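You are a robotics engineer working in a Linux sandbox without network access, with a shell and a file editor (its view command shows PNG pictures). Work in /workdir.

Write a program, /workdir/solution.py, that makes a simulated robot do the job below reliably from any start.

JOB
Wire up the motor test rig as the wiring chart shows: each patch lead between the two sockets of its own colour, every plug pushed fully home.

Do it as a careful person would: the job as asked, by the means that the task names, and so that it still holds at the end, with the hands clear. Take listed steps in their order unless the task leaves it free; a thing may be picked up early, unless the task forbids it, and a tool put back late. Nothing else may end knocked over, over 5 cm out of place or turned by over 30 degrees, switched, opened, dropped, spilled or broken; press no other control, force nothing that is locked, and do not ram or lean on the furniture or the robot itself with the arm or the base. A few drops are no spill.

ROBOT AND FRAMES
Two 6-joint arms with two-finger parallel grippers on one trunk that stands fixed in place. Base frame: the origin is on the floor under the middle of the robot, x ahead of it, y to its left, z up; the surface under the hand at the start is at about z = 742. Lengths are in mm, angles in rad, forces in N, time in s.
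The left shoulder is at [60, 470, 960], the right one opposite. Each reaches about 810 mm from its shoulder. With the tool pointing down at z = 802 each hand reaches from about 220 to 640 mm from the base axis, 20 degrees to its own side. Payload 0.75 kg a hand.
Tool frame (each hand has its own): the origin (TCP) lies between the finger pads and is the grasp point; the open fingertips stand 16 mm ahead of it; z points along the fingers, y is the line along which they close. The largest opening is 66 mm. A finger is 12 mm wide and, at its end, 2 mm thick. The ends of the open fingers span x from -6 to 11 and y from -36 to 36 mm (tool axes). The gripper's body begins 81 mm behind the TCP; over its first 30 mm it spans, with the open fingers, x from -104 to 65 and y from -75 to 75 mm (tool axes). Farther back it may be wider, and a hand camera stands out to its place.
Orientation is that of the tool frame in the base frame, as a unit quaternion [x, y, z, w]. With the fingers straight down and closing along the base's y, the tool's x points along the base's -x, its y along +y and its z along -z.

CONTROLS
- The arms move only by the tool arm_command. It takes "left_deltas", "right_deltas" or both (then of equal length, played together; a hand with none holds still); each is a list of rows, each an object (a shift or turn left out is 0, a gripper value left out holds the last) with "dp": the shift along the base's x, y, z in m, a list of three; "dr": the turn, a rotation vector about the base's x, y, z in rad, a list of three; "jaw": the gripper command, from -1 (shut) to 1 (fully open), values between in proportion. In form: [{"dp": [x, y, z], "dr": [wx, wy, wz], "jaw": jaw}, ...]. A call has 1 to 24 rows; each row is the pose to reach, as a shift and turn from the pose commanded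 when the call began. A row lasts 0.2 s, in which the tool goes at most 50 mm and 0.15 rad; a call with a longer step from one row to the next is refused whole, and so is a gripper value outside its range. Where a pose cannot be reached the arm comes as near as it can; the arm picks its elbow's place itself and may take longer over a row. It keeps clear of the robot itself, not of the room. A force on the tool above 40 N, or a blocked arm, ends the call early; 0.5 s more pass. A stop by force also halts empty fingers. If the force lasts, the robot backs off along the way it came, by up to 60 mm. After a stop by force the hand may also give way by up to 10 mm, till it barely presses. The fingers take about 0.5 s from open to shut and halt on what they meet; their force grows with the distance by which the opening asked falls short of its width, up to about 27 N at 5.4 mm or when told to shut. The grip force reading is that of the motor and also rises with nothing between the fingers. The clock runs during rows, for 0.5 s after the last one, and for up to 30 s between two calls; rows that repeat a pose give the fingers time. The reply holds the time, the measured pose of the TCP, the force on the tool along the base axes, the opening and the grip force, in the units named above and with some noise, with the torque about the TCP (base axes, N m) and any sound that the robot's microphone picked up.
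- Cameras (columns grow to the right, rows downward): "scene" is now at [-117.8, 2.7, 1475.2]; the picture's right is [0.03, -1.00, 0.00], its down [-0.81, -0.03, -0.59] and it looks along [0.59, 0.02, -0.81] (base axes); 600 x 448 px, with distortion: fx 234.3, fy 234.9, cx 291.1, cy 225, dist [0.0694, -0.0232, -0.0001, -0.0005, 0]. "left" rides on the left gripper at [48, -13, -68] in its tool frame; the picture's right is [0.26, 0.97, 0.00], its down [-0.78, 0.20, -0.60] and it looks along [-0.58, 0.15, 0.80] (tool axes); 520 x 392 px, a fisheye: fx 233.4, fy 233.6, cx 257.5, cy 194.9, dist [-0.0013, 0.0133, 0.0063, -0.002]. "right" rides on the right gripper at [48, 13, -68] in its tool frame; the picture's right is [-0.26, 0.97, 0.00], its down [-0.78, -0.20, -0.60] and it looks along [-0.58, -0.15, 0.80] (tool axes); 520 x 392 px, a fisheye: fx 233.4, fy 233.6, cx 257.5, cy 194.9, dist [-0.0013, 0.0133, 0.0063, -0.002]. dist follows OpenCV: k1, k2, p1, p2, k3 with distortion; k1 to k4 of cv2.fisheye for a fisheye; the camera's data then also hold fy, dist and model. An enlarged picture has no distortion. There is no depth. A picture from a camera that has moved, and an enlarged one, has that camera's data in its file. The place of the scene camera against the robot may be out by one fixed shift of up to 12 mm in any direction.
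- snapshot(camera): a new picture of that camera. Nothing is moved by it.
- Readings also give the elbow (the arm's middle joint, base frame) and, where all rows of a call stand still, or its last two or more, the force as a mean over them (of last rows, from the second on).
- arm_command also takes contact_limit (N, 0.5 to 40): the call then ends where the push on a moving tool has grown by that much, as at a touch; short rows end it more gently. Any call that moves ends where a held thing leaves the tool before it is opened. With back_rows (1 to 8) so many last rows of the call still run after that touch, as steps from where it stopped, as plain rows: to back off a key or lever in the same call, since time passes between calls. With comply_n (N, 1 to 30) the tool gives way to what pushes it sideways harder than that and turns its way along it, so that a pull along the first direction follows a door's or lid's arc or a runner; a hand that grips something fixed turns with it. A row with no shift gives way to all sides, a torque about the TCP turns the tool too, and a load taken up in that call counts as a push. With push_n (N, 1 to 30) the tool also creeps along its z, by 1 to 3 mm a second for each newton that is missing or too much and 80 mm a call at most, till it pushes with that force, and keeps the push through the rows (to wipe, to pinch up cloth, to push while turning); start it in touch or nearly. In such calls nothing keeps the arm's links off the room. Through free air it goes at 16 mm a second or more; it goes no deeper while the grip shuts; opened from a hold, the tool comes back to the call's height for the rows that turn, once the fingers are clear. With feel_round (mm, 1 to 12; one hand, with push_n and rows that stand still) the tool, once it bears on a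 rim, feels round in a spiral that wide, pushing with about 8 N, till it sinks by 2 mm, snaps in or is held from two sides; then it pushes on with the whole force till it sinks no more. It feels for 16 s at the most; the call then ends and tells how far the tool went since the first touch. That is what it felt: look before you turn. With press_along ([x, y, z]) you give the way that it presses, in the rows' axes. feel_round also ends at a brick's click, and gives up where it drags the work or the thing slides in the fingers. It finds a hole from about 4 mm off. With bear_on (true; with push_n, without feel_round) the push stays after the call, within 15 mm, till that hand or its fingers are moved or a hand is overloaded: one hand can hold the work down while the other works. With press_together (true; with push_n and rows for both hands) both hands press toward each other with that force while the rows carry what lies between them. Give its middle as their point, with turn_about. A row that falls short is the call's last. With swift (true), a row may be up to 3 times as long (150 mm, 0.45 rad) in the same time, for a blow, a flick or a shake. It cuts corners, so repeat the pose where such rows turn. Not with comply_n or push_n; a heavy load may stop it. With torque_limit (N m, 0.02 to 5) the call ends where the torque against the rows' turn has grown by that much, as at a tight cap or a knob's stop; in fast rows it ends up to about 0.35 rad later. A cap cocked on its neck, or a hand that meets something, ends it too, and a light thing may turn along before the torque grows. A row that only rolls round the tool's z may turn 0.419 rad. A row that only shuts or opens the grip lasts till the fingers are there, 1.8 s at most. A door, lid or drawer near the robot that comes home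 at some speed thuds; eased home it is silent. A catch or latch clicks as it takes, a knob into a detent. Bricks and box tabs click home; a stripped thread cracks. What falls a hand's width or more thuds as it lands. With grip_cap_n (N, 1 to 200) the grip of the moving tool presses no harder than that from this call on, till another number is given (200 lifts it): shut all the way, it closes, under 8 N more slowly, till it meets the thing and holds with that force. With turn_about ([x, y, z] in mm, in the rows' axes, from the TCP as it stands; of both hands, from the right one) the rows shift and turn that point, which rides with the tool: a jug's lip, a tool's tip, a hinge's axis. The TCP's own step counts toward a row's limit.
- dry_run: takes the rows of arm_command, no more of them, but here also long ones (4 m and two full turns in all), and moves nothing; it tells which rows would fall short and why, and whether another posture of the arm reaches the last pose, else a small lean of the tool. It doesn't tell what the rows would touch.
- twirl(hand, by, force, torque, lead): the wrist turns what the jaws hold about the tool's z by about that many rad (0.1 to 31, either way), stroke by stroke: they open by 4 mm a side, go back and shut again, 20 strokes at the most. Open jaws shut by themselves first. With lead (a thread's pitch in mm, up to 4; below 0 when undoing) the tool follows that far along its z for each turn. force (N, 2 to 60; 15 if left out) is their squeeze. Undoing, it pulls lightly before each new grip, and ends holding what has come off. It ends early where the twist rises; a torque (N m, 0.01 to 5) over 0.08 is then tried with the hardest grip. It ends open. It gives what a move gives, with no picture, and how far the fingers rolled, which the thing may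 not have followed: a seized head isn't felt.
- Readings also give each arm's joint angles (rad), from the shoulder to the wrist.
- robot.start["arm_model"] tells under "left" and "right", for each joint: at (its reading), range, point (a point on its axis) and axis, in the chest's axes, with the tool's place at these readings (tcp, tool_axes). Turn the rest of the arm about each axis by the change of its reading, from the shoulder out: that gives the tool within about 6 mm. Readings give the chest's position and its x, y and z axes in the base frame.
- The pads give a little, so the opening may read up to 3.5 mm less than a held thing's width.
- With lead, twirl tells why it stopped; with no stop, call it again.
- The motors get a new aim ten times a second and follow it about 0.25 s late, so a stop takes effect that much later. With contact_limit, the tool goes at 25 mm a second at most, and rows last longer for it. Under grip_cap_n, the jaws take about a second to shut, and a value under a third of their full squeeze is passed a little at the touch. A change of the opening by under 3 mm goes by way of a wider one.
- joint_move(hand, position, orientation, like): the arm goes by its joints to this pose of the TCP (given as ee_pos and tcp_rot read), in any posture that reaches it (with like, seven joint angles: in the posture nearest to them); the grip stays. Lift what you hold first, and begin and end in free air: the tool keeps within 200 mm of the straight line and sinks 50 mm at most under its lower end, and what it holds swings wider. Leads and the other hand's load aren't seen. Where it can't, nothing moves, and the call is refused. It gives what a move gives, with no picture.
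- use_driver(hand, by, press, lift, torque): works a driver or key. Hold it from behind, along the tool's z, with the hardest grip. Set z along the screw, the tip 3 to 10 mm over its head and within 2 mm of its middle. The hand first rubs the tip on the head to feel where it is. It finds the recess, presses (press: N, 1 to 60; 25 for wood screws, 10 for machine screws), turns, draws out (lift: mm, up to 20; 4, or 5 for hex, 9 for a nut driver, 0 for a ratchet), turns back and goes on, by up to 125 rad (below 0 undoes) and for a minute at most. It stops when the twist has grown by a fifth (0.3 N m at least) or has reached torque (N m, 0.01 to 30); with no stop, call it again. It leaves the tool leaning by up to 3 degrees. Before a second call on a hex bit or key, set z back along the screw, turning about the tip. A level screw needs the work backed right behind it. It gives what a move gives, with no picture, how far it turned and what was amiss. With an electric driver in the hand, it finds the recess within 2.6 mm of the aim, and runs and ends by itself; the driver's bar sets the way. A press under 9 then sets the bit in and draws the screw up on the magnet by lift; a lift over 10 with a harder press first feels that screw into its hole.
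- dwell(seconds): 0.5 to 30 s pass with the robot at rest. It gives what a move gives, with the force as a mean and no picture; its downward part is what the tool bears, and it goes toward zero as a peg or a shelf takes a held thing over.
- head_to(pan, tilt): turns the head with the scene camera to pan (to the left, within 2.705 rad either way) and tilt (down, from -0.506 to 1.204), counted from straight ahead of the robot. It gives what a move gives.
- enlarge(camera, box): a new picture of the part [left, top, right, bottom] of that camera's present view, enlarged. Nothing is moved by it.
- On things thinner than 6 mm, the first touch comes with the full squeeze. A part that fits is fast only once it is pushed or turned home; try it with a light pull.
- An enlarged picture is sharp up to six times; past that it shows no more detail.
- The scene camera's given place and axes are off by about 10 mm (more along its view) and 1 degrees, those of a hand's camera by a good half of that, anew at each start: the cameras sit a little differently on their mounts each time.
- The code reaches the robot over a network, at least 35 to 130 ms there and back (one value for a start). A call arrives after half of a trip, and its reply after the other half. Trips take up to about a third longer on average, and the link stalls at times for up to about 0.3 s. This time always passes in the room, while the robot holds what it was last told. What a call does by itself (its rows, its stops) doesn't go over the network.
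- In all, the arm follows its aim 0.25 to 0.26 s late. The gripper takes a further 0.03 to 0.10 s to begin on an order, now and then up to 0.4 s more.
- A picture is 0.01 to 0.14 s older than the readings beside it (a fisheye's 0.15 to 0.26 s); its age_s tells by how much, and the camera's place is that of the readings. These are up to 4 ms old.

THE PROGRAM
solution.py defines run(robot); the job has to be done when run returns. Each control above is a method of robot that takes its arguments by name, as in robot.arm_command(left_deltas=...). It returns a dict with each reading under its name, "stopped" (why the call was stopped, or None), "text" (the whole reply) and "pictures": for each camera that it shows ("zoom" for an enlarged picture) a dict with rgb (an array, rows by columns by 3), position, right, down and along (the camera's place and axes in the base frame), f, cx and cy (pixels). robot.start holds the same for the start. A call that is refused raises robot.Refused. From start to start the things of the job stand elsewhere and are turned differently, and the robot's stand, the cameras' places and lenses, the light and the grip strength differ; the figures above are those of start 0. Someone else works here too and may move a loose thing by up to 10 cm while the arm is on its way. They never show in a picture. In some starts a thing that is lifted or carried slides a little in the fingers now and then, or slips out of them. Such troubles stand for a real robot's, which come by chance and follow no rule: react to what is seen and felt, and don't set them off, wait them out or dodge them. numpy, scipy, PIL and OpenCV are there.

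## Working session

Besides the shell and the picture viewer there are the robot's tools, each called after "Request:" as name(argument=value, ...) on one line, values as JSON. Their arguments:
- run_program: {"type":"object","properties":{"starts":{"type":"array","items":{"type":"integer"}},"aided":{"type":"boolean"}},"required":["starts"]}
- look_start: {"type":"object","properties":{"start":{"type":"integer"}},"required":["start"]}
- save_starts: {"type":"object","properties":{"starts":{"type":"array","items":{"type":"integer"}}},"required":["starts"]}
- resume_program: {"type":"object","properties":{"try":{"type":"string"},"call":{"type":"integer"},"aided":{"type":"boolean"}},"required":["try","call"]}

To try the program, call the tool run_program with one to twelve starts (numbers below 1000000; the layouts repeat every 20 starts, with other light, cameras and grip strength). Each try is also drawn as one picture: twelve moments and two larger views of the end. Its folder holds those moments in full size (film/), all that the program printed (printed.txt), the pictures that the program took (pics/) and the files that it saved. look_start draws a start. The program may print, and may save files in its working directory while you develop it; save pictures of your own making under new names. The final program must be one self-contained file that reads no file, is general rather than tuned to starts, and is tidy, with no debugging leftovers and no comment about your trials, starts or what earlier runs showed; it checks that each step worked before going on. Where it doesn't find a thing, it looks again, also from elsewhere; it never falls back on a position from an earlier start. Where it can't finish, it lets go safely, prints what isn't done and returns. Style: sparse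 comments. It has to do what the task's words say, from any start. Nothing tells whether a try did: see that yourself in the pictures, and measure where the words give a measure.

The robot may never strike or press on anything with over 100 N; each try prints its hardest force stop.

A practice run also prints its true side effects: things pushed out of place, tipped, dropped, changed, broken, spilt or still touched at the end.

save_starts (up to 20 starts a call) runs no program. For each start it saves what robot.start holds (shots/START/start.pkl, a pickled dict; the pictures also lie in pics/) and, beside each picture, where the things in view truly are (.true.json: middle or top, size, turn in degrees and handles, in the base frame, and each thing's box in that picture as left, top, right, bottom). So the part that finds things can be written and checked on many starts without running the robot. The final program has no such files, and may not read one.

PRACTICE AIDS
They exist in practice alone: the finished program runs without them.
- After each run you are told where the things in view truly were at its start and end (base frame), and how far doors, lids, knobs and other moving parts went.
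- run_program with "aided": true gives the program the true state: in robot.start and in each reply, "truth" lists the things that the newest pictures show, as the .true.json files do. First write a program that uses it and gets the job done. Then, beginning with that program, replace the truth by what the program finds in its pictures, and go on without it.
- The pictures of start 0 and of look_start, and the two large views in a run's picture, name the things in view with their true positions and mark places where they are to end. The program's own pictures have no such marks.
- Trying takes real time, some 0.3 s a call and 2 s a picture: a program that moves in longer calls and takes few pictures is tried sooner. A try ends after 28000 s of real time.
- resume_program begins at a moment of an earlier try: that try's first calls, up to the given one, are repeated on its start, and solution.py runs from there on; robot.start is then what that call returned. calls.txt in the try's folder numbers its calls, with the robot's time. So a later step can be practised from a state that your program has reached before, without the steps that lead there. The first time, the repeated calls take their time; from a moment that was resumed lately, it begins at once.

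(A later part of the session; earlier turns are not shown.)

View /workdir/view/b.png

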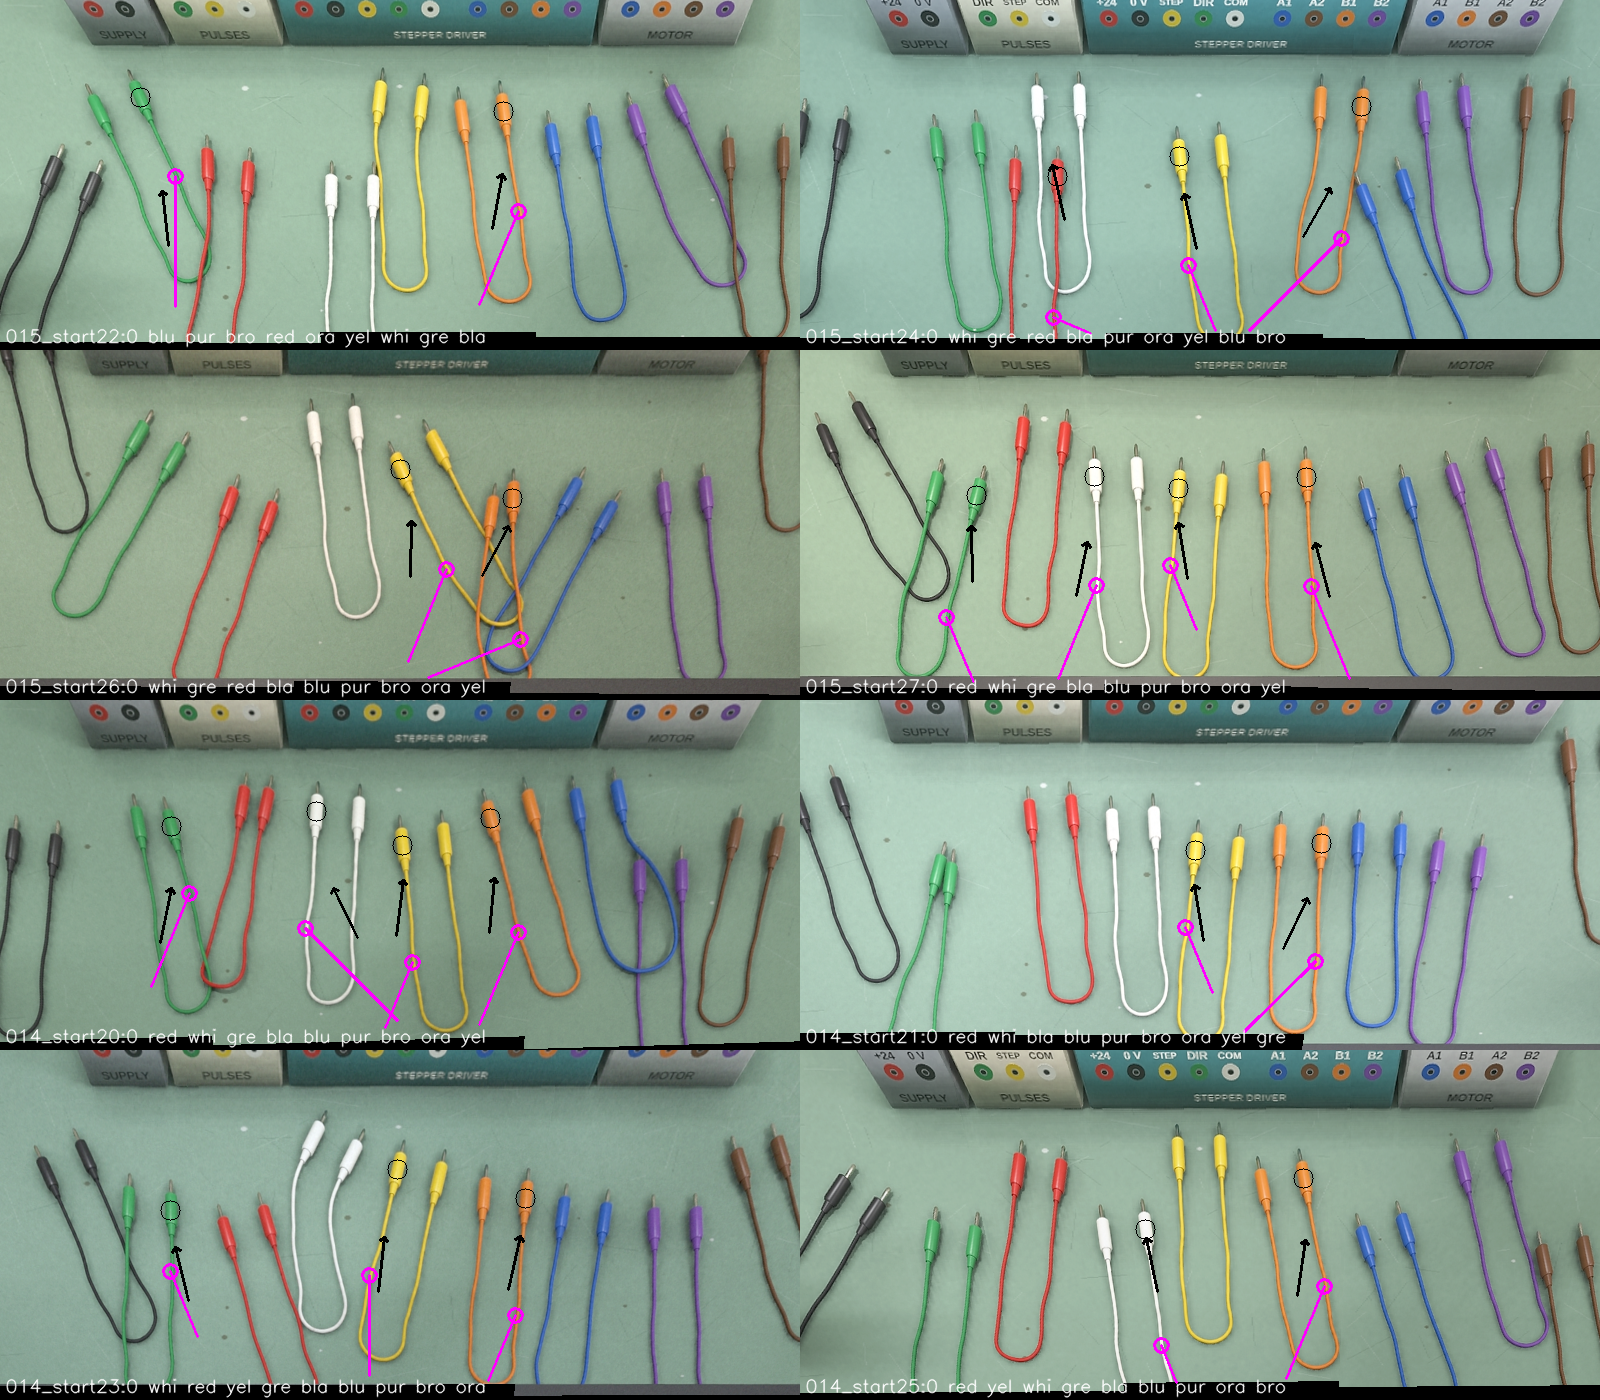

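```bash
cd /workdir; ls; ls dev; wc -l dev/p*_*.py solution.py
```

```text
build.py
dev
pics
runs
sheet.py
shots
solution.py
start0
view
__pycache__
a1.py
a2.py
a3.py
a4.py
a5.py
a6.py
a7.py
a8.py
b1.pkl
b1.py
b2.pkl
b2.py
b3.py
c1.py
c2.py
c3.py
c4.py
c5.py
c6.py
c7.py
c8.py
cal.pkl
cam.py
ed.py
ex.py
f1.py
f2.py
fake.py
g1.py
g2.py
g3.py
g4.py
h1.py
h2.py
h3.pkl
h3.py
h4.py
h5.pkl
h5.py
h6.py
h7.py
h8.py
h9.py
held.pkl
k1.py
k2.py
k3.py
k4.py
k5.py
k6.py
kin.py
m1.py
m2.py
m3.py
m4.py
n1.py
old
p1_geo.py
p2_arm.py
p3_plug.py
p4_hand.py
p5_bench.py
p6_job.py
pnp.pkl
rd.py
s1.py
s2.py
s3.py
s4.py
s5.py
scenes.pkl
sheet.py
solution_run008.py
st1.py
st2.py
st3.pkl
st3.py
st4.py
t1.py
t2.py
t3.py
t4.py
t5.py
t6.py
t7.py
t8.py
t9.py
v1.py
v2.py
v3.py
v4.py
v5.py
v6.py
v7.py
v8.py
vis.py
x
   295 dev/p1_geo.py
   146 dev/p2_arm.py
   205 dev/p3_plug.py
   142 dev/p4_hand.py
   196 dev/p5_bench.py
   474 dev/p6_job.py
  1448 solution.py
  2906 total
```

```bash
cd /workdir; cat dev/p1_geo.py dev/p2_arm.py
```

```text
from collections import Counter, defaultdict, namedtuple
from itertools import combinations, product

import cv2
import numpy as np
from scipy.optimize import least_squares
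from scipy.spatial.transform import Rotation as Rot

# Lengths in mm. The world frame is the base frame, tied to the rig as the scene camera sees it.
TABLE = 742.0
SOCKET_Z = TABLE + 42.0
DISC_R = 9.0
SOCKETS = [('red', 0), ('black', 30), ('green', 85), ('yellow', 115), ('white', 145), ('red', 200), ('black', 230),
           ('yellow', 260), ('green', 290), ('white', 320), ('blue', 365), ('brown', 395), ('orange', 425),
           ('purple', 455), ('blue', 510), ('orange', 540), ('brown', 570), ('purple', 600)]
ALONG = np.array([s[1] for s in SOCKETS], float)

# A plug's frame lies in the middle of its barrel, with x toward the pin.
BARREL_R, BARREL_END, PIN_END, TAIL_END = 5.95, 14.4, 30.4, -25.6
TAIL_R = (4.2, 2.8)
LYING_Z = TABLE + BARREL_R
CABLE = 330.0

# Log colour against the mat: red - green, blue - green, lightness.
TONES = dict(red=(1.3, 0.02, -0.45), green=(-0.62, -0.38, -0.4), yellow=(0.34, -1.08, 0.0), orange=(0.72, -0.62, -0.15),
             blue=(-0.32, 0.73, -0.34), purple=(0.58, 0.82, -0.2), brown=(0.48, -0.17, -0.7), black=(0.14, 0.1, -0.8),
             white=(0.17, 0.11, 0.4))
COLOURS = list(TONES)
X, Y, Z = np.eye(3)
import pickle, time, os  #dbg
np.set_printoptions(precision=2, suppress=True, linewidth=220)  #dbg
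DBG = dict(file=None, log=None, t=0)  #dbg
def note(kind, **data):  #dbg
    if 'reply' in data: DBG['t'] = data['reply']['clock']; data['reply'] = {k: v for k, v in data['reply'].items() if k != 'pictures'}  #dbg
    data = {k: dict(v.__dict__, isview=1) if isinstance(v, View) else [dict(w.__dict__, isview=1) for w in v] if k == 'views' else v for k, v in data.items()}  #dbg
    if DBG['file']: pickle.dump((kind, DBG['t'], data), DBG['file']); DBG['file'].flush()  #dbg
def log(*a):  #dbg
    print('%6.1f' % DBG['t'], *a, file=DBG['log'], flush=True)  #dbg


def rot(v):
    return cv2.Rodrigues(np.array(v, float))[0]


def rotvec(R):
    return Rot.from_matrix(R).as_rotvec()


def frame(R=np.eye(3), p=(0, 0, 0)):
    T = np.eye(4)
    T[:3, :3], T[:3, 3] = R, p
    return T


def inverse(T):
    return frame(T[:3, :3].T, -T[:3, :3].T @ T[:3, 3])


def apply(T, P):
    return np.asarray(P) @ T[:3, :3].T + T[:3, 3]


def unit(v):
    return v / (np.linalg.norm(v, axis=-1, keepdims=True) + 1e-12)


def nudge(T, x):
    return frame(rot(x[3:6]) @ T[:3, :3], T[:3, 3] + x[:3])


def shifted(T, d):
    return frame(p=d) @ T


def difference(a, b):
    return np.r_[a[:3, 3] - b[:3, 3], rotvec(a[:3, :3] @ b[:3, :3].T)]


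def sigmoid(x):
    return 1 / (1 + np.exp(-np.clip(x, -30, 30)))


def grid(origin, a, us, b, vs):
    return origin + np.asarray(us)[:, None, None] * a + np.asarray(vs)[None, :, None] * b


def peak(m):
    i, j = np.unravel_index(np.argmax(m), m.shape)
    if not (0 < i < m.shape[0] - 1 and 0 < j < m.shape[1] - 1):
        return None

    def off(a, b, c):
        return 0.5 * (a - c) / min(a - 2 * b + c, -1e-9)
    return i + off(*m[i - 1:i + 2, j]), j + off(*m[i, j - 1:j + 2]), m[i, j]


class View:
    """A picture with the pose of its camera: `told` as given, `T` as corrected."""

    def __init__(self, pic):
        self.rgb = pic['rgb']
        self.f = np.array([pic['f'], pic.get('fy', pic['f'])])
        self.c = np.array([pic['cx'], pic['cy']])
        self.dist, self.fisheye = pic.get('dist'), pic.get('model') == 'fisheye'
        axes = Rot.from_matrix(np.array([pic['right'], pic['down'], pic['along']]).T).as_matrix()
        self.T = self.told = frame(axes, pic['position'])

    def local(self, P):
        return (P - self.T[:3, 3]) @ self.T[:3, :3]

    def pixels(self, c):
        d = self.dist
        if self.fisheye:
            r = np.hypot(c[..., 0], c[..., 1]) + 1e-9
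            t = np.arctan2(r, c[..., 2])
            k = t * np.polyval([*d[::-1], 1], t * t) / r
        else:
            k = 1 / np.maximum(c[..., 2], 1e-3)
            if d is not None:
                r2 = np.minimum((c[..., 0] ** 2 + c[..., 1] ** 2) * k * k, 3)
                k = k * (1 + d[0] * r2 + d[1] * r2 * r2)
        return c[..., :2] * k[..., None] * self.f + self.c

    def project(self, P):
        return self.pixels(self.local(P))

    def at(self, uv):
        uv = uv.astype(np.float32)
        h, w = self.rgb.shape[:2]
        ok = (uv[..., 0] >= 0) & (uv[..., 1] >= 0) & (uv[..., 0] <= w - 1) & (uv[..., 1] <= h - 1)
        return cv2.remap(self.rgb, uv, None, cv2.INTER_LINEAR, borderMode=cv2.BORDER_REPLICATE).astype(np.float32), ok

    def sample(self, P):
        return self.at(self.project(P))


def mosaic(views, P):
    im, seen = np.zeros(P.shape, np.float32), np.zeros(P.shape[:2], bool)
    for v in views:
        a, ok = v.sample(P)
        im[ok] = a[ok]
        seen |= ok
    return im, seen


def mat_colour(rgb):
    c = rgb.reshape(-1, 3)[::7].astype(np.float32) + 1
    a, b = c[:, 0] / c[:, 1], c[:, 2] / c[:, 1]
    c = c[(a > 0.68) & (a < 0.93) & (b > 0.72) & (b < 0.99) & (c[:, 1] > 70) & (c[:, 1] < 250)]
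    if len(c) < 50:
        return np.array([135, 160, 138], np.float32)
    return np.median(c[c[:, 1] >= np.percentile(c[:, 1], 30)], 0)


def tone(rgb, mat):
    v = np.log(rgb / mat + 0.1) - np.float32(np.log(1.1))
    return np.stack([v[..., 0] - v[..., 1], v[..., 2] - v[..., 1], v.mean(-1)], -1)


def unlikeness(t, centre, colour):
    """Squared distance of tones from a shade of a lead's colour, in standard deviations."""
    a, b, light = map(float, centre)
    m = float(np.hypot(a, b))
    along = (t[..., 0] * a + t[..., 1] * b) / m - m
    across = (t[..., 1] * a - t[..., 0] * b) / m
    dl = t[..., 2] - light
    if colour in ('black', 'white'):
        dl = np.maximum(dl if colour == 'black' else -dl, 0)
        return (along / 0.07) ** 2 + (across / 0.06) ** 2 + (dl / (0.3 if colour == 'black' else 0.15)) ** 2
    return (along / (0.02 + 0.2 * m)) ** 2 + (across / (0.05 + 0.06 * m)) ** 2 + (dl / 0.4) ** 2


def memberships(rgb, mat, colours=COLOURS):
    """How far each pixel belongs to each of these colours of leads, or to the 'mat'."""
    t, like = tone(rgb, mat), {}
    for c, (a, b, light) in TONES.items():
        lit = 1.1 * np.exp(light + np.array([a, 0, b]) - (a + b) / 3) + 0.02
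        shades = [TONES[c], tone(np.minimum(lit * mat, 255), mat)][:1 if c == 'black' else 2]
        like[c] = np.exp(-0.5 * np.minimum(np.min([unlikeness(t, s, c) for s in shades], 0), 60))
    dl = np.maximum(np.maximum(-0.7 - t[..., 2], t[..., 2] - 0.2), 0)
    like['mat'] = 2 * np.exp(-0.5 * np.minimum((t[..., 0] ** 2 + t[..., 1] ** 2) / 0.045 ** 2 + (dl / 0.15) ** 2, 60))
    total = sum(like.values()) + 0.01
    return {c: like[c] / total for c in colours}


def strange(rgb, mat, colour, own=True):
    """How far each pixel shows a lead, whatever the light on it. Where `own`, this colour doesn't count."""
    return np.min([sum(m * np.logical_not(own) if c == colour else m for c, m in memberships(rgb, mat * light).items())
                   for light in (1.5, 1, 0.6, 0.35)], 0)


def socket_shapes(u, v):
    """What a socket on its panel is made of: ground, slope of the light, disc, hole and metal ring."""
    r = np.hypot(u, v)
    return np.stack([np.ones_like(r), v] + [sigmoid((a - r) / 0.3) for a in (DISC_R, 2.2, 3.0)], 1)


def disc_fit(im, step):
    """At each place of a face-on picture: the share of its variance that a socket explains, and the disc's colour."""
    n = int(12 / step)
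    v, u = np.mgrid[-n:n + 1, -n:n + 1] * step
    r = np.hypot(u, v)
    use = r <= 12
    Q = np.linalg.qr(socket_shapes(u[use], v[use]))[0]

    def corr(img, w):
        k = np.zeros(r.shape, np.float32)
        k[use] = w
        return cv2.filter2D(img, -1, k)[n:-n, n:-n]
    im = im - 128
    parts = [(corr(im, q) ** 2).sum(-1) for q in Q.T]
    total = corr((im * im).sum(-1), 1) - parts[0] - parts[1]
    ring = (r[use] > 4) & (r[use] < 7.5)
    return sum(parts[2:]) / (np.maximum(total, 0) + 40 * use.sum()), corr(im, ring / ring.sum()) + 128, n


def match_row(views, x, y, half, least, tolerance):
    """Finds the row of sockets near the plane at x. Returns {socket: place on that plane}."""
    step = 0.75
    P = grid(np.array([x, y, SOCKET_Z]), -Z, np.arange(-110, 110, step), -Y, np.arange(-half, half, step))
    im, ok = mosaic(views, P)
    score, colour, n = disc_fit(im, step)
    hit = (score == cv2.dilate(score, np.ones((21, 21)))) & (score > 0.35) & ok[n:-n, n:-n]
    order = np.argsort(-score[hit])[:40]
    C, t = P[n:-n, n:-n][hit][order], tone(colour[hit][order], mat_colour(views[0].rgb))
    hue = np.array([np.hypot(*(t[:, :2] - TONES[c][:2]).T) / (0.2 + 0.35 * np.hypot(*TONES[c][:2])) for c, _ in SOCKETS])
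    pairs = np.argwhere(hue < 1)
    best, found = 0, {}
    for i, a in pairs:
        for j, b in pairs[pairs[:, 0] > i]:
            along = (C[b] - C[a]) / (ALONG[j] - ALONG[i])
            if 0.7 < -along[1] < 1.4 and abs(along[2]) < 0.2:
                d = np.linalg.norm((C[a] + np.outer(ALONG - ALONG[i], along))[:, None] - C, axis=2) + 99 * (hue > 1)
                good = np.flatnonzero(d.min(1) < tolerance)
                worth = (2 - d.min(1)[good] / tolerance).sum()
                if worth > best and len(good) >= least:
                    best, found = worth, {k: C[d[k].argmin()] for k in good}
    return found


def depth_in(uv, corners):
    """How many pixels each point lies inside the hull of the corners."""
    hull = cv2.convexHull(corners.astype(np.float32))[:, 0]
    edge = unit(np.roll(hull, -1, 0) - hull)
    normal = np.stack([-edge[:, 1], edge[:, 0]], 1)
    return (uv @ normal.T - (hull * normal).sum(1)).min(-1)


def find_socket(view, centre, reach, hidden=(), least=0.45):
    """Where an empty socket shows within `reach` of its expected place, or None. `hidden` are bodies before it."""
    g = np.arange(-reach - 11, reach + 11, 0.5)
    P = grid(centre, Z, g, Y, g)
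    uv = view.project(P)
    im, ok = view.at(uv)
    for corners in hidden:
        ok &= depth_in(uv, view.project(corners)) < -0.01 * view.f[0]
    rgb, (u, v) = im[ok], (P[ok] - centre)[:, 1:].T

    def misfit(c, use):
        A = socket_shapes(u[use] - c[0], v[use] - c[1])
        return [rgb[use] - B @ np.linalg.solve(B.T @ B + 1e-3 * np.eye(B.shape[1]), B.T @ rgb[use]) for B in (A, A[:, :2], A[:, :3])]

    def near(c, r=11):
        return np.hypot(u - c[0], v - c[1]) < r

    def merit(c):
        if near(c, 4).sum() < 60:
            return 0, 0
        full, ground, disc = [(e * e).sum() + 10 * len(e) for e in misfit(c, near(c))]
        return 1 - full / ground, 1 - full / disc
    steps = np.arange(-reach, reach + 0.1, 1.5)
    c = max(((a, b) for a in steps for b in steps), key=lambda c: sum(merit(c)))
    if sum(merit(c)) > 0.3:
        use = near(c)
        c = least_squares(lambda x: misfit(x, use)[0].ravel(), c, loss='soft_l1', f_scale=8, xtol=1e-3, ftol=1e-4).x
    whole, core = merit(c)
    DBG['sock'] = whole, core  #dbg
    return centre + np.r_[0, c] if whole > least and core > least - 0.33 and np.abs(c).max() < reach + 1 else None


def find_rig(views):
    """The sockets' places, and the scene camera's pose corrected to agree with them."""
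    v = views[0]
    eye = v.T[:3, 3]
    hits = match_row(views, 535.0, 0, 620, 12, 3)
    if not hits:
        return None
    K, P = list(hits), np.array(list(hits.values()))
    level = eye + (P - eye) * ((SOCKET_Z - eye[2]) / (P[:, 2] - eye[2]))[:, None]
    S = np.array([level[:, 0].mean(), (level[:, 1] + ALONG[K]).mean(), SOCKET_Z]) - np.outer(ALONG, Y)
    rays = unit(v.local(P))

    def cost(x):
        return np.r_[(unit(apply(inverse(nudge(v.told, x)), S[K])) - rays).ravel() / 3e-4, x[:3] / 10, x[3:] / 0.015]
    return S, nudge(v.told, least_squares(cost, np.zeros(6), x_scale=[1, 1, 1, .001, .001, .001]).x)
from p1_geo import *
#--


def finger(gap, side, length=30):
    """Corners of the last part of a finger in the tool frame; the first is the tip nearest to the camera."""
    edges = (6, -0.2, 0, 0.03), (6, 0.133, 0.8, 0.607), (-6, -0.133, 0, 0.03), (-6, -0.133, 0.8, 0.607)
    return np.array([[x + dx * s, side * (gap / 2 + y + dy * s), 16 - s] for s in (0, length) for x, dx, y, dy in edges])


def fingertips(gap):
    return np.array([finger(gap, side)[0] for side in (1, -1)])


def find_fingertip(view, tool, gap, side, reach):
    """The ray to a fingertip in the axes of an enlarged picture, or None."""
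    corners = view.project(apply(tool, finger(gap, side)))
    n, m = int(view.f[0] * 0.07), int(view.f[0] * reach / 90)
    centre = np.round(corners[0])

    def window(k):
        return grid(centre, np.array([0, 1]), np.arange(-k, k + 1), np.array([1, 0]), np.arange(-k, k + 1))
    shape = sigmoid(-depth_in(window(n), corners) / 0.6).astype(np.float32)
    grey = view.at(window(n + m))[0].max(-1)
    p = peak(cv2.matchTemplate(np.minimum(grey, 0.8 * mat_colour(view.rgb)[1]), shape, cv2.TM_CCOEFF_NORMED))
    if p is None or p[2] < 0.85:
        return None
    return unit(np.r_[(corners[0] + [p[1] - m, p[0] - m] - view.c) / view.f, 1])


def turns(axes, points, angles):
    """The transforms of turns about lines, for arrays of them."""
    R = Rot.from_rotvec((axes * angles[..., None]).reshape(-1, 3)).as_matrix().reshape(*angles.shape, 3, 3)
    T = np.zeros((*angles.shape, 4, 4))
    T[..., :3, :3], T[..., 3, 3] = R, 1
    T[..., :3, 3] = points - (R @ points[..., None])[..., 0]
    return T


class Geometry:
    """An arm's kinematics, and a model of how its true pose departs from its readings, learnt from its camera."""
    JOINTS = [0, 1, 3, 4, 5, 6]
    # Base shift, joint offsets, joint give under load, joint gains, camera shift and turn.
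    SPREAD = np.r_[15, 15, 3, [0.035] * 6, [0.012] * 6, [0.004] * 6, [5] * 3, [0.009] * 3]

    def __init__(self, start, hand):
        model, chest = start['arm_model'][hand], np.array(start['chest position'])
        self.q0 = np.array(model['at'])[self.JOINTS]
        self.points = np.array(model['point'])[self.JOINTS] + chest
        self.axes = unit(np.array(model['axis'])[self.JOINTS])
        self.tool0 = frame(Rot.from_matrix(np.array(model['tool_axes']).T).as_matrix(), np.array(model['tcp']) + chest)
        self.wrist = apply(inverse(self.tool0), self.points[4])
        _, axes, points = self.chain(np.zeros(6))
        upper, fore = points[2] - points[1], points[4] - points[2]
        self.signs, self.links = np.round(axes.sum(1)), np.linalg.norm([upper, fore], axis=1)
        self.crook = np.arctan2(upper[0], upper[2])
        self.mount = inverse(read_pose(start, hand)) @ View(start['pictures'][hand]).told
        self.x = np.zeros(len(self.SPREAD))
        self.postures, self.sights, self.tips = [], [], []

    def chain(self, q):
        T, axes, points = np.eye(4), [], []
        for a, p, step in zip(self.axes, self.points, turns(self.axes, self.points, q - self.q0)):
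            axes.append(T[:3, :3] @ a)
            points.append(apply(T, p))
            T = T @ step
        return T @ self.tool0, np.array(axes), np.array(points)

    def angles(self, read):
        """The joint angles for a pose, with the elbow up and the wrist bent forward."""
        d = apply(read, self.wrist) - self.points[1]
        reach, lean, yaw = np.linalg.norm(d), np.arctan2(np.hypot(d[0], d[1]), d[2]), np.arctan2(d[1], d[0])
        up, down = np.arccos(np.clip((self.links ** 2 + reach ** 2 - self.links[::-1] ** 2) / (2 * self.links * reach), -1, 1))
        M = (rot(Z * yaw) @ rot(Y * (lean + down))).T @ read[:3, :3]
        return self.signs * [yaw, lean - up - self.crook, up + down + self.crook,
                             np.arctan2(M[1, 2], M[0, 2]), np.arccos(np.clip(M[2, 2], -1, 1)), np.arctan2(M[2, 1], -M[2, 0])]

    def strain(self, goal, leeway=0.0):
        """The cost of a true pose near full stretch or a straight wrist; infinite where the arm mustn't go."""
        read = self.to_read(goal, 1)
        q, reach = np.abs(self.angles(read)), np.linalg.norm(apply(read, self.wrist) - self.points[1])
        x, _, z = apply(goal, self.wrist)
        if max((abs(reach - 394) - 194) / 150, abs(q[4] - 1.15) - 0.9, q[3] - 2.3, q[5] - 2.8) > leeway or (x < 198 and z < 960):
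            return np.inf
        return max(reach - 545, 0) / 30 + max(0.45 - q[4], 0) * 5

    def posture(self, q):
        T, axes, points = self.chain(q)
        load = np.array([(points[4] + T[:3, 3]) / 2] * 3 + [T[:3, 3]] * 3)
        return axes, points, np.cross(axes, load - points)[:, 2] / 300, q - self.q0

    @staticmethod
    def departure(x, axes, points, lever, q):
        steps = turns(axes, points, x[3:9] + x[9:15] * lever + x[15:21] * q)
        T = frame(p=x[:3])
        for i in range(6):
            T = T @ steps[..., i, :, :]
        return T

    def true(self, read, q):
        return self.departure(self.x, *self.posture(q)) @ read

    def to_read(self, goal, rounds=3):
        read = goal
        for _ in range(rounds):
            read = inverse(self.departure(self.x, *self.posture(self.angles(read)))) @ goal
        return read

    def place(self, view, q):
        """Corrects a hand picture's pose, and notes the true pose of the tool in it."""
        view.q, view.read = q, view.told @ inverse(self.mount)
        view.tool = self.true(view.read, q)
        view.T = view.tool @ nudge(self.mount, self.x[21:])
        return view

    def saw(self, view, found, known):
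        """Notes that things at the `known` places show where the view would put `found`."""
        if len(known):
            self.postures.append((*self.posture(view.q), view.read))
        for a, b in zip(found, known):
            ray = view.local(a)
            self.sights.append((len(self.postures) - 1, unit(ray), b, (0.15 + np.linalg.norm(ray) / 1000) / np.linalg.norm(ray)))

    def learn(self):
        tip_rays, tip_places = np.reshape(self.tips, (-1, 2, 3)).transpose(1, 0, 2)
        if self.sights:
            *posture, read = map(np.array, zip(*self.postures))
            index, rays, places, noise = map(np.array, zip(*self.sights))

        def cost(y):
            x = y * self.SPREAD
            mount = nudge(self.mount, x[21:])
            e = (unit(apply(inverse(mount), tip_places)) - tip_rays) / 0.001
            if self.sights:
                T = (self.departure(x, *posture) @ read @ mount)[index]
                seen = unit(((places - T[:, :3, 3])[:, None] @ T[:, :3, :3])[:, 0])
                e = np.r_[(seen - rays) / noise[:, None], e]
            size = (e * e).sum(1, keepdims=True) / 4 + 1e-9
            return np.r_[(e * np.sqrt(2 * (np.sqrt(1 + size) - 1) / size)).ravel(), y]
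        fit = least_squares(cost, self.x / self.SPREAD, xtol=1e-4, ftol=1e-4, max_nfev=30)
        self.x = fit.x * self.SPREAD
        self.fit = fit  #dbg


def read_pose(reply, hand):
    return frame(Rot.from_quat(reply[hand + '_tcp_rot']).as_matrix(), reply[hand + '_ee_pos'])
```

```bash
cd /workdir; cat dev/p3_plug.py dev/p4_hand.py
```

```text
from p2_arm import *
#--

# Points of a plug seen from above: along, across, whether they show its colour, weight.
PATTERN = np.array([(a, b, 1, 1) for a in (-11.5, -6, 0, 6, 11.5) for b in (-3.5, 0, 3.5)]
                   + [(a, b, 1, 1) for a in (-17, -23) for b in (-1.3, 1.3)] + [(-29, 0, 1, 2)]
                   + [(a, b, 0, 1.5) for a in (17.5, 22) for b in (-3, 0, 3)]
                   + [(a, b, 0, 0.5) for a in (-10, 0, 10) for b in (-8, 8)]
                   + [(a, b, 0, 0.5) for a in (-19, -25) for b in (-6.5, 6.5)], float)
Fit = namedtuple('Fit', 'pose share misfit')


def lying(x, y, yaw):
    return frame(rot(Z * yaw), (x, y, LYING_Z))


def heading(T):
    return np.arctan2(T[1, 0], T[0, 0])


def dragged(plug, grip, pull):
    """Where a plug comes to lie when a point of its cable is drawn along."""
    place = plug[:2, 3]
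    length = np.linalg.norm(place - grip[:2])
    for head in np.linspace(grip, grip + pull, 6)[1:, :2]:
        way = unit(place - head)
        place = head + length * way
    return lying(*place, np.arctan2(way[1], way[0]))


class TopView:
    """The table as seen from above at the height of lying plugs, a pixel to a millimetre."""

    def __init__(self, views, low, high):
        self.low = np.array(low, float)
        self.P = grid(np.r_[self.low, LYING_Z], X, np.arange(high[0] - low[0]), Y, np.arange(high[1] - low[1]))
        self.rgb, seen = mosaic(views, self.P)
        self.mat, self.views = mat_colour(self.rgb[seen]), views
        member = memberships(self.rgb, self.mat, COLOURS + ['mat'])
        bare = cv2.blur(member.pop('mat') * seen, (3, 3)) > 0.8
        table = cv2.morphologyEx(bare.astype(np.uint8), cv2.MORPH_CLOSE, np.ones((45, 45))) * seen
        self.member = {c: m * table for c, m in member.items()}
        self.solid = {c: cv2.morphologyEx(m, cv2.MORPH_OPEN, np.ones((2, 2))) for c, m in self.member.items()}
        self.leads = sum(self.solid.values())

    def best_view(self, point):
        return min(self.views, key=lambda v: np.abs(v.project(point) / v.rgb.shape[1::-1] - 0.5).max())

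    def read(self, im, xy):
        uv = (xy - self.low)[..., ::-1].astype(np.float32)
        return cv2.remap(im, uv.reshape(len(uv), -1, 2), None, cv2.INTER_LINEAR).reshape(xy.shape[:-1])

    def plugs(self, colour, allowed=True, least=0.55):
        """Plugs of a colour as (score, pose), the best first."""
        member = cv2.morphologyEx(self.member[colour], cv2.MORPH_CLOSE, np.ones((3, 3)))
        core = cv2.blur(member, (7, 7)) * allowed
        spots = (core > 0.55) & (core >= cv2.dilate(core, np.ones((5, 5))) - 0.12)
        spots[::2, ::2] = spots[1::2, 1::2] = False
        places = self.P[spots][np.argsort(-core[spots])[:1200], :2]
        if not len(places):
            return []
        yaws = np.arange(0, 2 * np.pi, np.pi / 24)
        offsets = np.stack([PATTERN[:, :2] @ rot(Z * a)[:2, :2].T for a in yaws])
        sign = PATTERN[:, 3] * (2 * PATTERN[:, 2] - 1)
        score = self.read(member, places[:, None, None] + offsets) @ sign / sign[sign > 0].sum()
        found = []
        while score.max() > least and len(found) < 5:
            i, j = np.unravel_index(np.argmax(score), score.shape)
            pose = lying(*places[i], yaws[j])
            found.append((score[i, j], pose))
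            d = np.abs((places - places[i]) @ pose[:2, :2])
            score[(d[:, 0] < 24) & (d[:, 1] < 8)] = 0
        return found

    def covered(self, im, pose, along, across):
        """The mean of a map over a patch that is given in a lying pose's axes."""
        return self.read(im, apply(pose, grid(np.zeros(3), X, along, Y, across))[..., :2]).mean()

    def follow(self, colour, xy, yaw):
        """Follows a cable in steps of 4 mm, also under others. Returns lying poses that point the way that it goes on."""
        path, turns, blind = [], np.linspace(-0.6, 0.6, 13), 0
        while len(path) < CABLE / 4 + 5 and blind < 8:
            ways = np.c_[np.cos(yaw + turns), np.sin(yaw + turns)]
            score = self.read(self.solid[colour], xy + np.arange(3, 18, 2)[:, None] * ways[:, None]) @ np.linspace(0.2, 0.05, 8)
            best = np.argmax(score - 0.2 * turns ** 2)
            blind = blind + 1 if score[best] < 0.12 else 0
            xy, yaw = xy + 4 * ways[best], yaw + turns[best]
            path.append(lying(*xy, yaw))
        return path[:len(path) - blind]


CHAMFER = 0.35
RIMS = [(BARREL_END, BARREL_R - CHAMFER), (-BARREL_END, BARREL_R - CHAMFER), (-BARREL_END, TAIL_R[0]), (TAIL_END, TAIL_R[1]),
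        (TAIL_END, 1.8), (TAIL_END - 8, 1.8), (PIN_END, 2), (BARREL_END, 2)]


def plug_bodies(pose):
    """The barrel, tail, cable stub and pin of a plug, each as the points of its two rims."""
    a = np.arange(0, 2 * np.pi, np.pi / 8)
    rims = [np.c_[np.full(len(a), s), r * np.cos(a), r * np.sin(a)] for s, r in RIMS]
    return [apply(pose, np.r_[rims[i], rims[i + 1]]) for i in (0, 2, 4, 6)]


def outline(view, pose):
    """Points of a plug's coloured silhouette in its own frame, with their outward normals in the picture."""
    eye = apply(inverse(pose), view.T[:3, 3])
    angle = np.arctan2(eye[2], eye[1])
    round_ = angle + np.arange(0, 2 * np.pi, np.pi / 16)

    def points(s, r, a):
        return np.stack(np.broadcast_arrays(s, r * np.cos(a), r * np.sin(a)), -1)

    def shown(P):
        return view.project(apply(pose, P))
    rims = [points(s, r, round_) for s, r in RIMS]
    hulls = [view.project(body) for body in plug_bodies(pose)]
    P, along, part = [], [], []
    for i, count, swell in ((0, 8, CHAMFER), (2, 5, 0)):
        s, r = (np.linspace(RIMS[i], RIMS[i + 1], count + 2)[1:-1] + [0, swell]).T
        for side in (1, -1):
            P.append(points(s, r, angle + side * np.arccos(np.minimum(r / np.hypot(*eye[1:]), 1))))
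            along.append(np.tile(X, (count, 1)))
            part += [i // 2] * count
    for i in (0, 1, 3):
        P.append(rims[i])
        along.append(np.cross(X, unit(rims[i] * [0, 1, 1])))
        part += [i // 2] * len(round_)
    P, along, part = np.concatenate(P), np.concatenate(along), np.array(part)
    uv = shown(P)
    normal = unit(shown(P + 0.1 * along) - uv)[:, ::-1] * [1, -1]
    normal *= np.sign(((uv - np.array([h.mean(0) for h in hulls])[part]) * normal).sum(1))[:, None]
    scale = view.f[0] / np.linalg.norm(eye)
    depth = np.array([depth_in(uv + normal * 0.35 * scale, h) for h in hulls])
    keep = (depth.max(0) < 0) & (depth[part, np.arange(len(P))] < -0.25 * scale)
    return P[keep], normal[keep], scale


def fit_plug(view, colour, pose, spread, mat, covers=(), reaches=(3.5, 2, 1.2, 0.8)):
    """Fits a plug's silhouette. `spread` is the doubt of its pose in its own axes: three shifts, pitch and yaw.
    `covers` are bodies that hide it, or only blend with a black plug if marked as behind it.
    The share is that of the visible outline which lies on an edge of its colour."""
    def moved(y):
        x = y * spread
        return pose @ frame(rot([0, x[3], x[4]]), x[:3])
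    y = np.zeros(5)
    for reach in reaches:
        P, normal, scale = outline(view, moved(y))
        uv = view.project(apply(moved(y), P))
        clear = np.ones(len(P), bool)
        for corners, behind in covers:
            if not behind or colour == 'black':
                clear &= depth_in(uv, view.project(corners)) < -0.6 * scale
        P, normal, uv = P[clear], normal[clear], uv[clear]
        if len(P) < 10:
            return Fit(pose, 0, np.inf)
        step = max(0.1 * scale, 0.5)
        w, n = max(int(0.4 * scale / step), 2), int(reach * scale / step) + 2
        t = np.arange(-n - w, n + w + 1) * step
        rgb, ok = view.at(uv[:, None] + t[:, None] * normal[:, None])
        member = memberships(rgb, mat, [colour])[colour]
        value = np.dstack([rgb / mat, member])
        sums = np.cumsum(np.pad(value, ((0, 0), (1, 0), (0, 0))), 1) / w
        inner, outer = sums[:, w:-w - 1] - sums[:, :-2 * w - 1], sums[:, 2 * w + 1:] - sums[:, w + 1:-w]
        contrast = np.linalg.norm((inner - outer)[..., :3], axis=-1)
        edge = np.sqrt(contrast) * np.maximum(inner - outer, 0)[..., 3] * np.exp(-0.3 * (t[w:-w] / t[-w]) ** 2) * ok[:, w:-w]
        best = np.clip(edge.argmax(1), 1, 2 * n - 1)
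        rows = np.arange(len(P))
        near = np.clip(best[:, None] + np.arange(-w // 2, w // 2 + 2), 0, 2 * n)
        weight = contrast[rows[:, None], near] ** 6 + 1e-12
        target = uv + normal * ((t[w:-w][near] * weight).sum(1) / weight.sum(1) + 0.25 * scale * (colour == 'black'))[:, None]
        good = edge[rows, best] > 0.12
        if good.sum() < 8:
            return Fit(pose, 0, np.inf)
        noise = max(0.12 * scale, 0.4)

        def misfit(y):
            return ((view.project(apply(moved(y), P)) - target) * normal).sum(1)[good] / noise
        trust = np.ones(good.sum())
        for _ in range(5):
            e = misfit(y)
            J = np.stack([(misfit(y + 1e-3 * d) - e) / 1e-3 for d in np.eye(5)], 1)
            y = y - np.linalg.solve(0.25 * (J.T * trust) @ J + np.eye(5), 0.25 * (J.T * trust) @ e + y)
            trust = 1 / (1 + (misfit(y) / (1 + reach)) ** 2)
    e = misfit(y)
    return Fit(moved(y), (np.abs(e) < 3).sum() / len(P), (np.log1p(e * e).sum() + 2.5 * (len(P) - len(e))) / len(P))


def standing_out(view, socket):
    """How far the plug in a socket stands out, from the shading at its rims; None if they don't show."""
    outs, a = np.arange(-1.5, 12, 0.1), np.linspace(-0.7, 0.7, 9)
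    arc, score = np.c_[0 * a, np.sin(a), np.cos(a)], 0
    for (s, r), shade, sign in ((RIMS[0], 0.2, 1), (RIMS[1], 1.4, -1), (RIMS[3], -0.4, -1)):
        P = socket + (s - BARREL_END - shade - outs)[:, None, None] * X + r * arc
        near, far = (np.log(view.sample(P + d * X)[0].mean(-1) + 15) for d in (-0.8, 0.8))
        score += sign * np.median(near - far, 1)
    return outs[score.argmax()] if score.max() > 0.55 else None


def overlaid(view, colour, pose, mat, covers):
    """The share of the barrel's visible side that other leads cover."""
    eye = apply(inverse(pose), view.T[:3, 3])
    a = np.arctan2(eye[2], eye[1]) + np.linspace(-0.8, 0.8, 9)
    uv = view.project(apply(pose, np.arange(-13, 14, 0.5)[:, None, None] * X + BARREL_R * np.c_[0 * a, np.cos(a), np.sin(a)]))
    shown = np.all([depth_in(uv, view.project(corners)) < -4 for corners, _ in covers], 0)
    return (strange(view.at(uv)[0], mat, colour) * shown).sum() / max(shown.sum(), 1)
from p3_plug import *
#--


def attitude(yaw, tilt):
    """Fingers down and leaning forward by `tilt` degrees."""
    return rot(Z * yaw) @ rot(-Y * np.radians(tilt)) @ np.diag([-1.0, 1, -1])


def enlarge(robot, camera, lens, pose, points, margin=0):
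    lens.T = pose
    uv, size = lens.project(np.asarray(points, float)), np.array(lens.rgb.shape[1::-1])
    low, high = np.clip(uv.min(0) - margin, 0, size - 40), np.clip(uv.max(0) + margin, 40, size)
    box = [int(v) for v in (*low, *np.maximum(high, low + 40))]
    return View(robot.enlarge(camera=camera, box=box)['pictures']['zoom'])


class Arm(Geometry):
    """Moves a hand to true poses, making up for the sag and the friction of its joints."""
    STIFFNESS = np.array([74, 230, 230, 40, 72, 14]) * 1000.0

    def __init__(self, robot, hand):
        super().__init__(robot.start, hand)
        self.robot, self.hand, self.side = robot, hand, 1 if hand == 'left' else -1
        self.lens = View(robot.start['pictures'][hand])
        self.snapped = False
        self.update(robot.start)
        self.start_afresh()

    def update(self, reply):
        self.read = read_pose(reply, self.hand)
        self.q = np.array(reply[self.hand + '_joint angles'])[self.JOINTS]
        self.gap = reply[self.hand + '_finger_gap']
        self.snapped |= 'snap' in str(reply.get('heard'))
        if reply.get('stopped'):
            log('STOP', reply['stopped'])  #dbg
            self.start_afresh()
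        self.force = np.array(reply.get(self.hand + '_mean force') or reply[self.hand + '_wrist_force'])  #dbg
        DBG['t'] = reply['clock']  #dbg

    def start_afresh(self):
        self.slack, self.load = np.zeros(6), np.zeros(6)
        self.aim = self.command(self.read)

    @property
    def pose(self):
        return self.true(self.read, self.q)

    def play(self, q):
        """Half the width of the band in which friction holds each joint."""
        _, axes, points = self.chain(q)
        return np.array([5, 2.5 - 0.023 * np.cross(axes[1], points[4] - points[1])[2], 6.3, 1.2, 1.4, 4]) / 1000

    def command(self, read, load=np.zeros(6)):
        """The command that holds the tool at this reading while it exerts a force and a torque."""
        q = self.angles(read)
        T, axes, points = self.chain(q)
        elbow, wrist, tool = (np.cross(axes, c - points)[:, 2] / 1e6 for c in (points[2], points[4], T[:3, 3]))
        sag = np.array([0, 75 * elbow[1] - 46 * wrist[1] + 46 * tool[1], 46 * wrist[2] + 2 * tool[2], 55 * tool[3], 62 * tool[4], 0])
        give = np.c_[np.cross(axes, T[:3, 3] - points), axes] @ load / self.STIFFNESS
        return nudge(read, difference(self.chain(q + sag + self.slack * self.play(q) + give)[0], T))

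    def line(self, a, b, speed, least):
        """Rows along a straight line. Where the wrist swings far, the hand turns as its joints would by themselves."""
        d, qa, qb = difference(b, a), self.angles(a), self.angles(b)

        def at(share):
            T = nudge(a, d * share)
            return frame(self.chain(qa + share * (qb - qa))[0][:3, :3], T[:3, 3]) if np.abs(qb - qa)[3:].max() > 0.7 else T
        turn = max(np.linalg.norm(difference(at(s + 0.125), at(s))[3:]) for s in np.arange(0, 1, 0.125)) * 8
        size = max(np.linalg.norm(d[:3]) / 34, turn / 0.1, least) / speed
        steps = np.r_[0.5, np.ones(int(size)), 0.5, 0.2] if size > 1 else np.ones(2)
        return [at(share) for share in np.cumsum(steps) / steps.sum()]

    def move(self, *goals, gap=None, speed=1.0, rest=1, touch=False, load=np.zeros(6)):
        """Goes through the goals, taking up a load on the way. Returns whether nothing stopped it or held it back."""
        path, aims = [self.read], []
        for goal in goals:
            path += self.line(path[-1], self.to_read(goal), speed, np.abs(load - self.load)[:3].max() / 6)
        q = np.array([self.angles(T) for T in path])
        for T, step, now in zip(path[1:], np.diff(q, axis=0), np.linspace(self.load, load, len(path))[1:]):
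            self.slack = np.clip(self.slack + np.clip(step / 6e-4, -1, 1), -1, 1)
            aims.append(self.command(T, now))
        self.load = load
        aims += aims[-1:] * rest
        for first in range(0, len(aims), 24):
            rows = [dict(dp=list(d[:3] / 1000), dr=list(d[3:])) for d in (difference(a, self.aim) for a in aims[first:first + 24])]
            if gap is not None:
                rows[0]['jaw'] = gap / 33 - 1
            reply = self.robot.arm_command(**{self.hand + '_deltas': rows})
            self.aim = aims[first + len(rows) - 1]
            self.update(reply)
            note('move', hand=self.hand, goal=path[-1], read=self.read, q=self.q, slack=self.slack, rows=rows, reply=reply)  #dbg
            if reply['stopped']:
                return False
        there = np.linalg.norm(difference(path[-1], self.read)[:3]) < 9
        if not there: log('HELD BACK', difference(path[-1], self.read)[:3], touch)  #dbg
        if not touch and (there or self.gap > 14):
            if np.linalg.norm(difference(path[-1], path[0])[:3]) < 45:
                self.slack = np.clip(self.slack + (q[-1] - self.angles(self.read)) / self.play(q[-1]), -1, 1)
            self.aim = self.command(self.read)
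        return there

    def settle(self, goal, tolerance):
        """Corrects until the fingertips are within a tolerance of the goal's, for each of the tool's axes."""
        for _ in range(3):
            miss = apply(inverse(goal) @ self.pose, 14 * Z) - 14 * Z
            log('  settle', miss)  #dbg
            if (np.abs(miss) < tolerance).all():
                break
            self.move(goal)

    def unwind(self):
        """Turns the wrist back if it has flipped over."""
        q = self.angles(self.read)
        if np.abs(q - self.q).max() > 1:
            log('UNWIND', self.q)  #dbg
            self.update(self.robot.joint_move(hand=self.hand, position=list(self.read[:3, 3]), like=list(np.insert(q, 2, 0)),
                                              orientation=list(Rot.from_matrix(self.read[:3, :3]).as_quat())))
            self.start_afresh()

    def grip(self, gap):
        self.update(self.robot.arm_command(**{self.hand + '_deltas': [dict(jaw=gap / 33 - 1)]}))

    def snapshot(self):
        return self.place(View(self.robot.snapshot(camera=self.hand)['pictures'][self.hand]), self.q)

    def zoom(self, points, margin=0):
        eye = self.pose @ nudge(self.mount, self.x[21:])
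        return self.place(enlarge(self.robot, self.hand, self.lens, eye, points, margin), self.q)

    def fingers(self, view, length=30):
        """Each finger's corners, and whether it is the one on the far side from the camera."""
        return [(apply(view.tool, finger(self.gap, side, length)), side == self.side) for side in (1, -1)]

    def see_tips(self, view, reach):
        rays = [find_fingertip(view, view.tool, self.gap, side, reach) for side in (1, -1)]
        if any(ray is None for ray in rays):
            return False
        self.tips = list(zip(rays, fingertips(self.gap)))
        self.learn()
        return True
```

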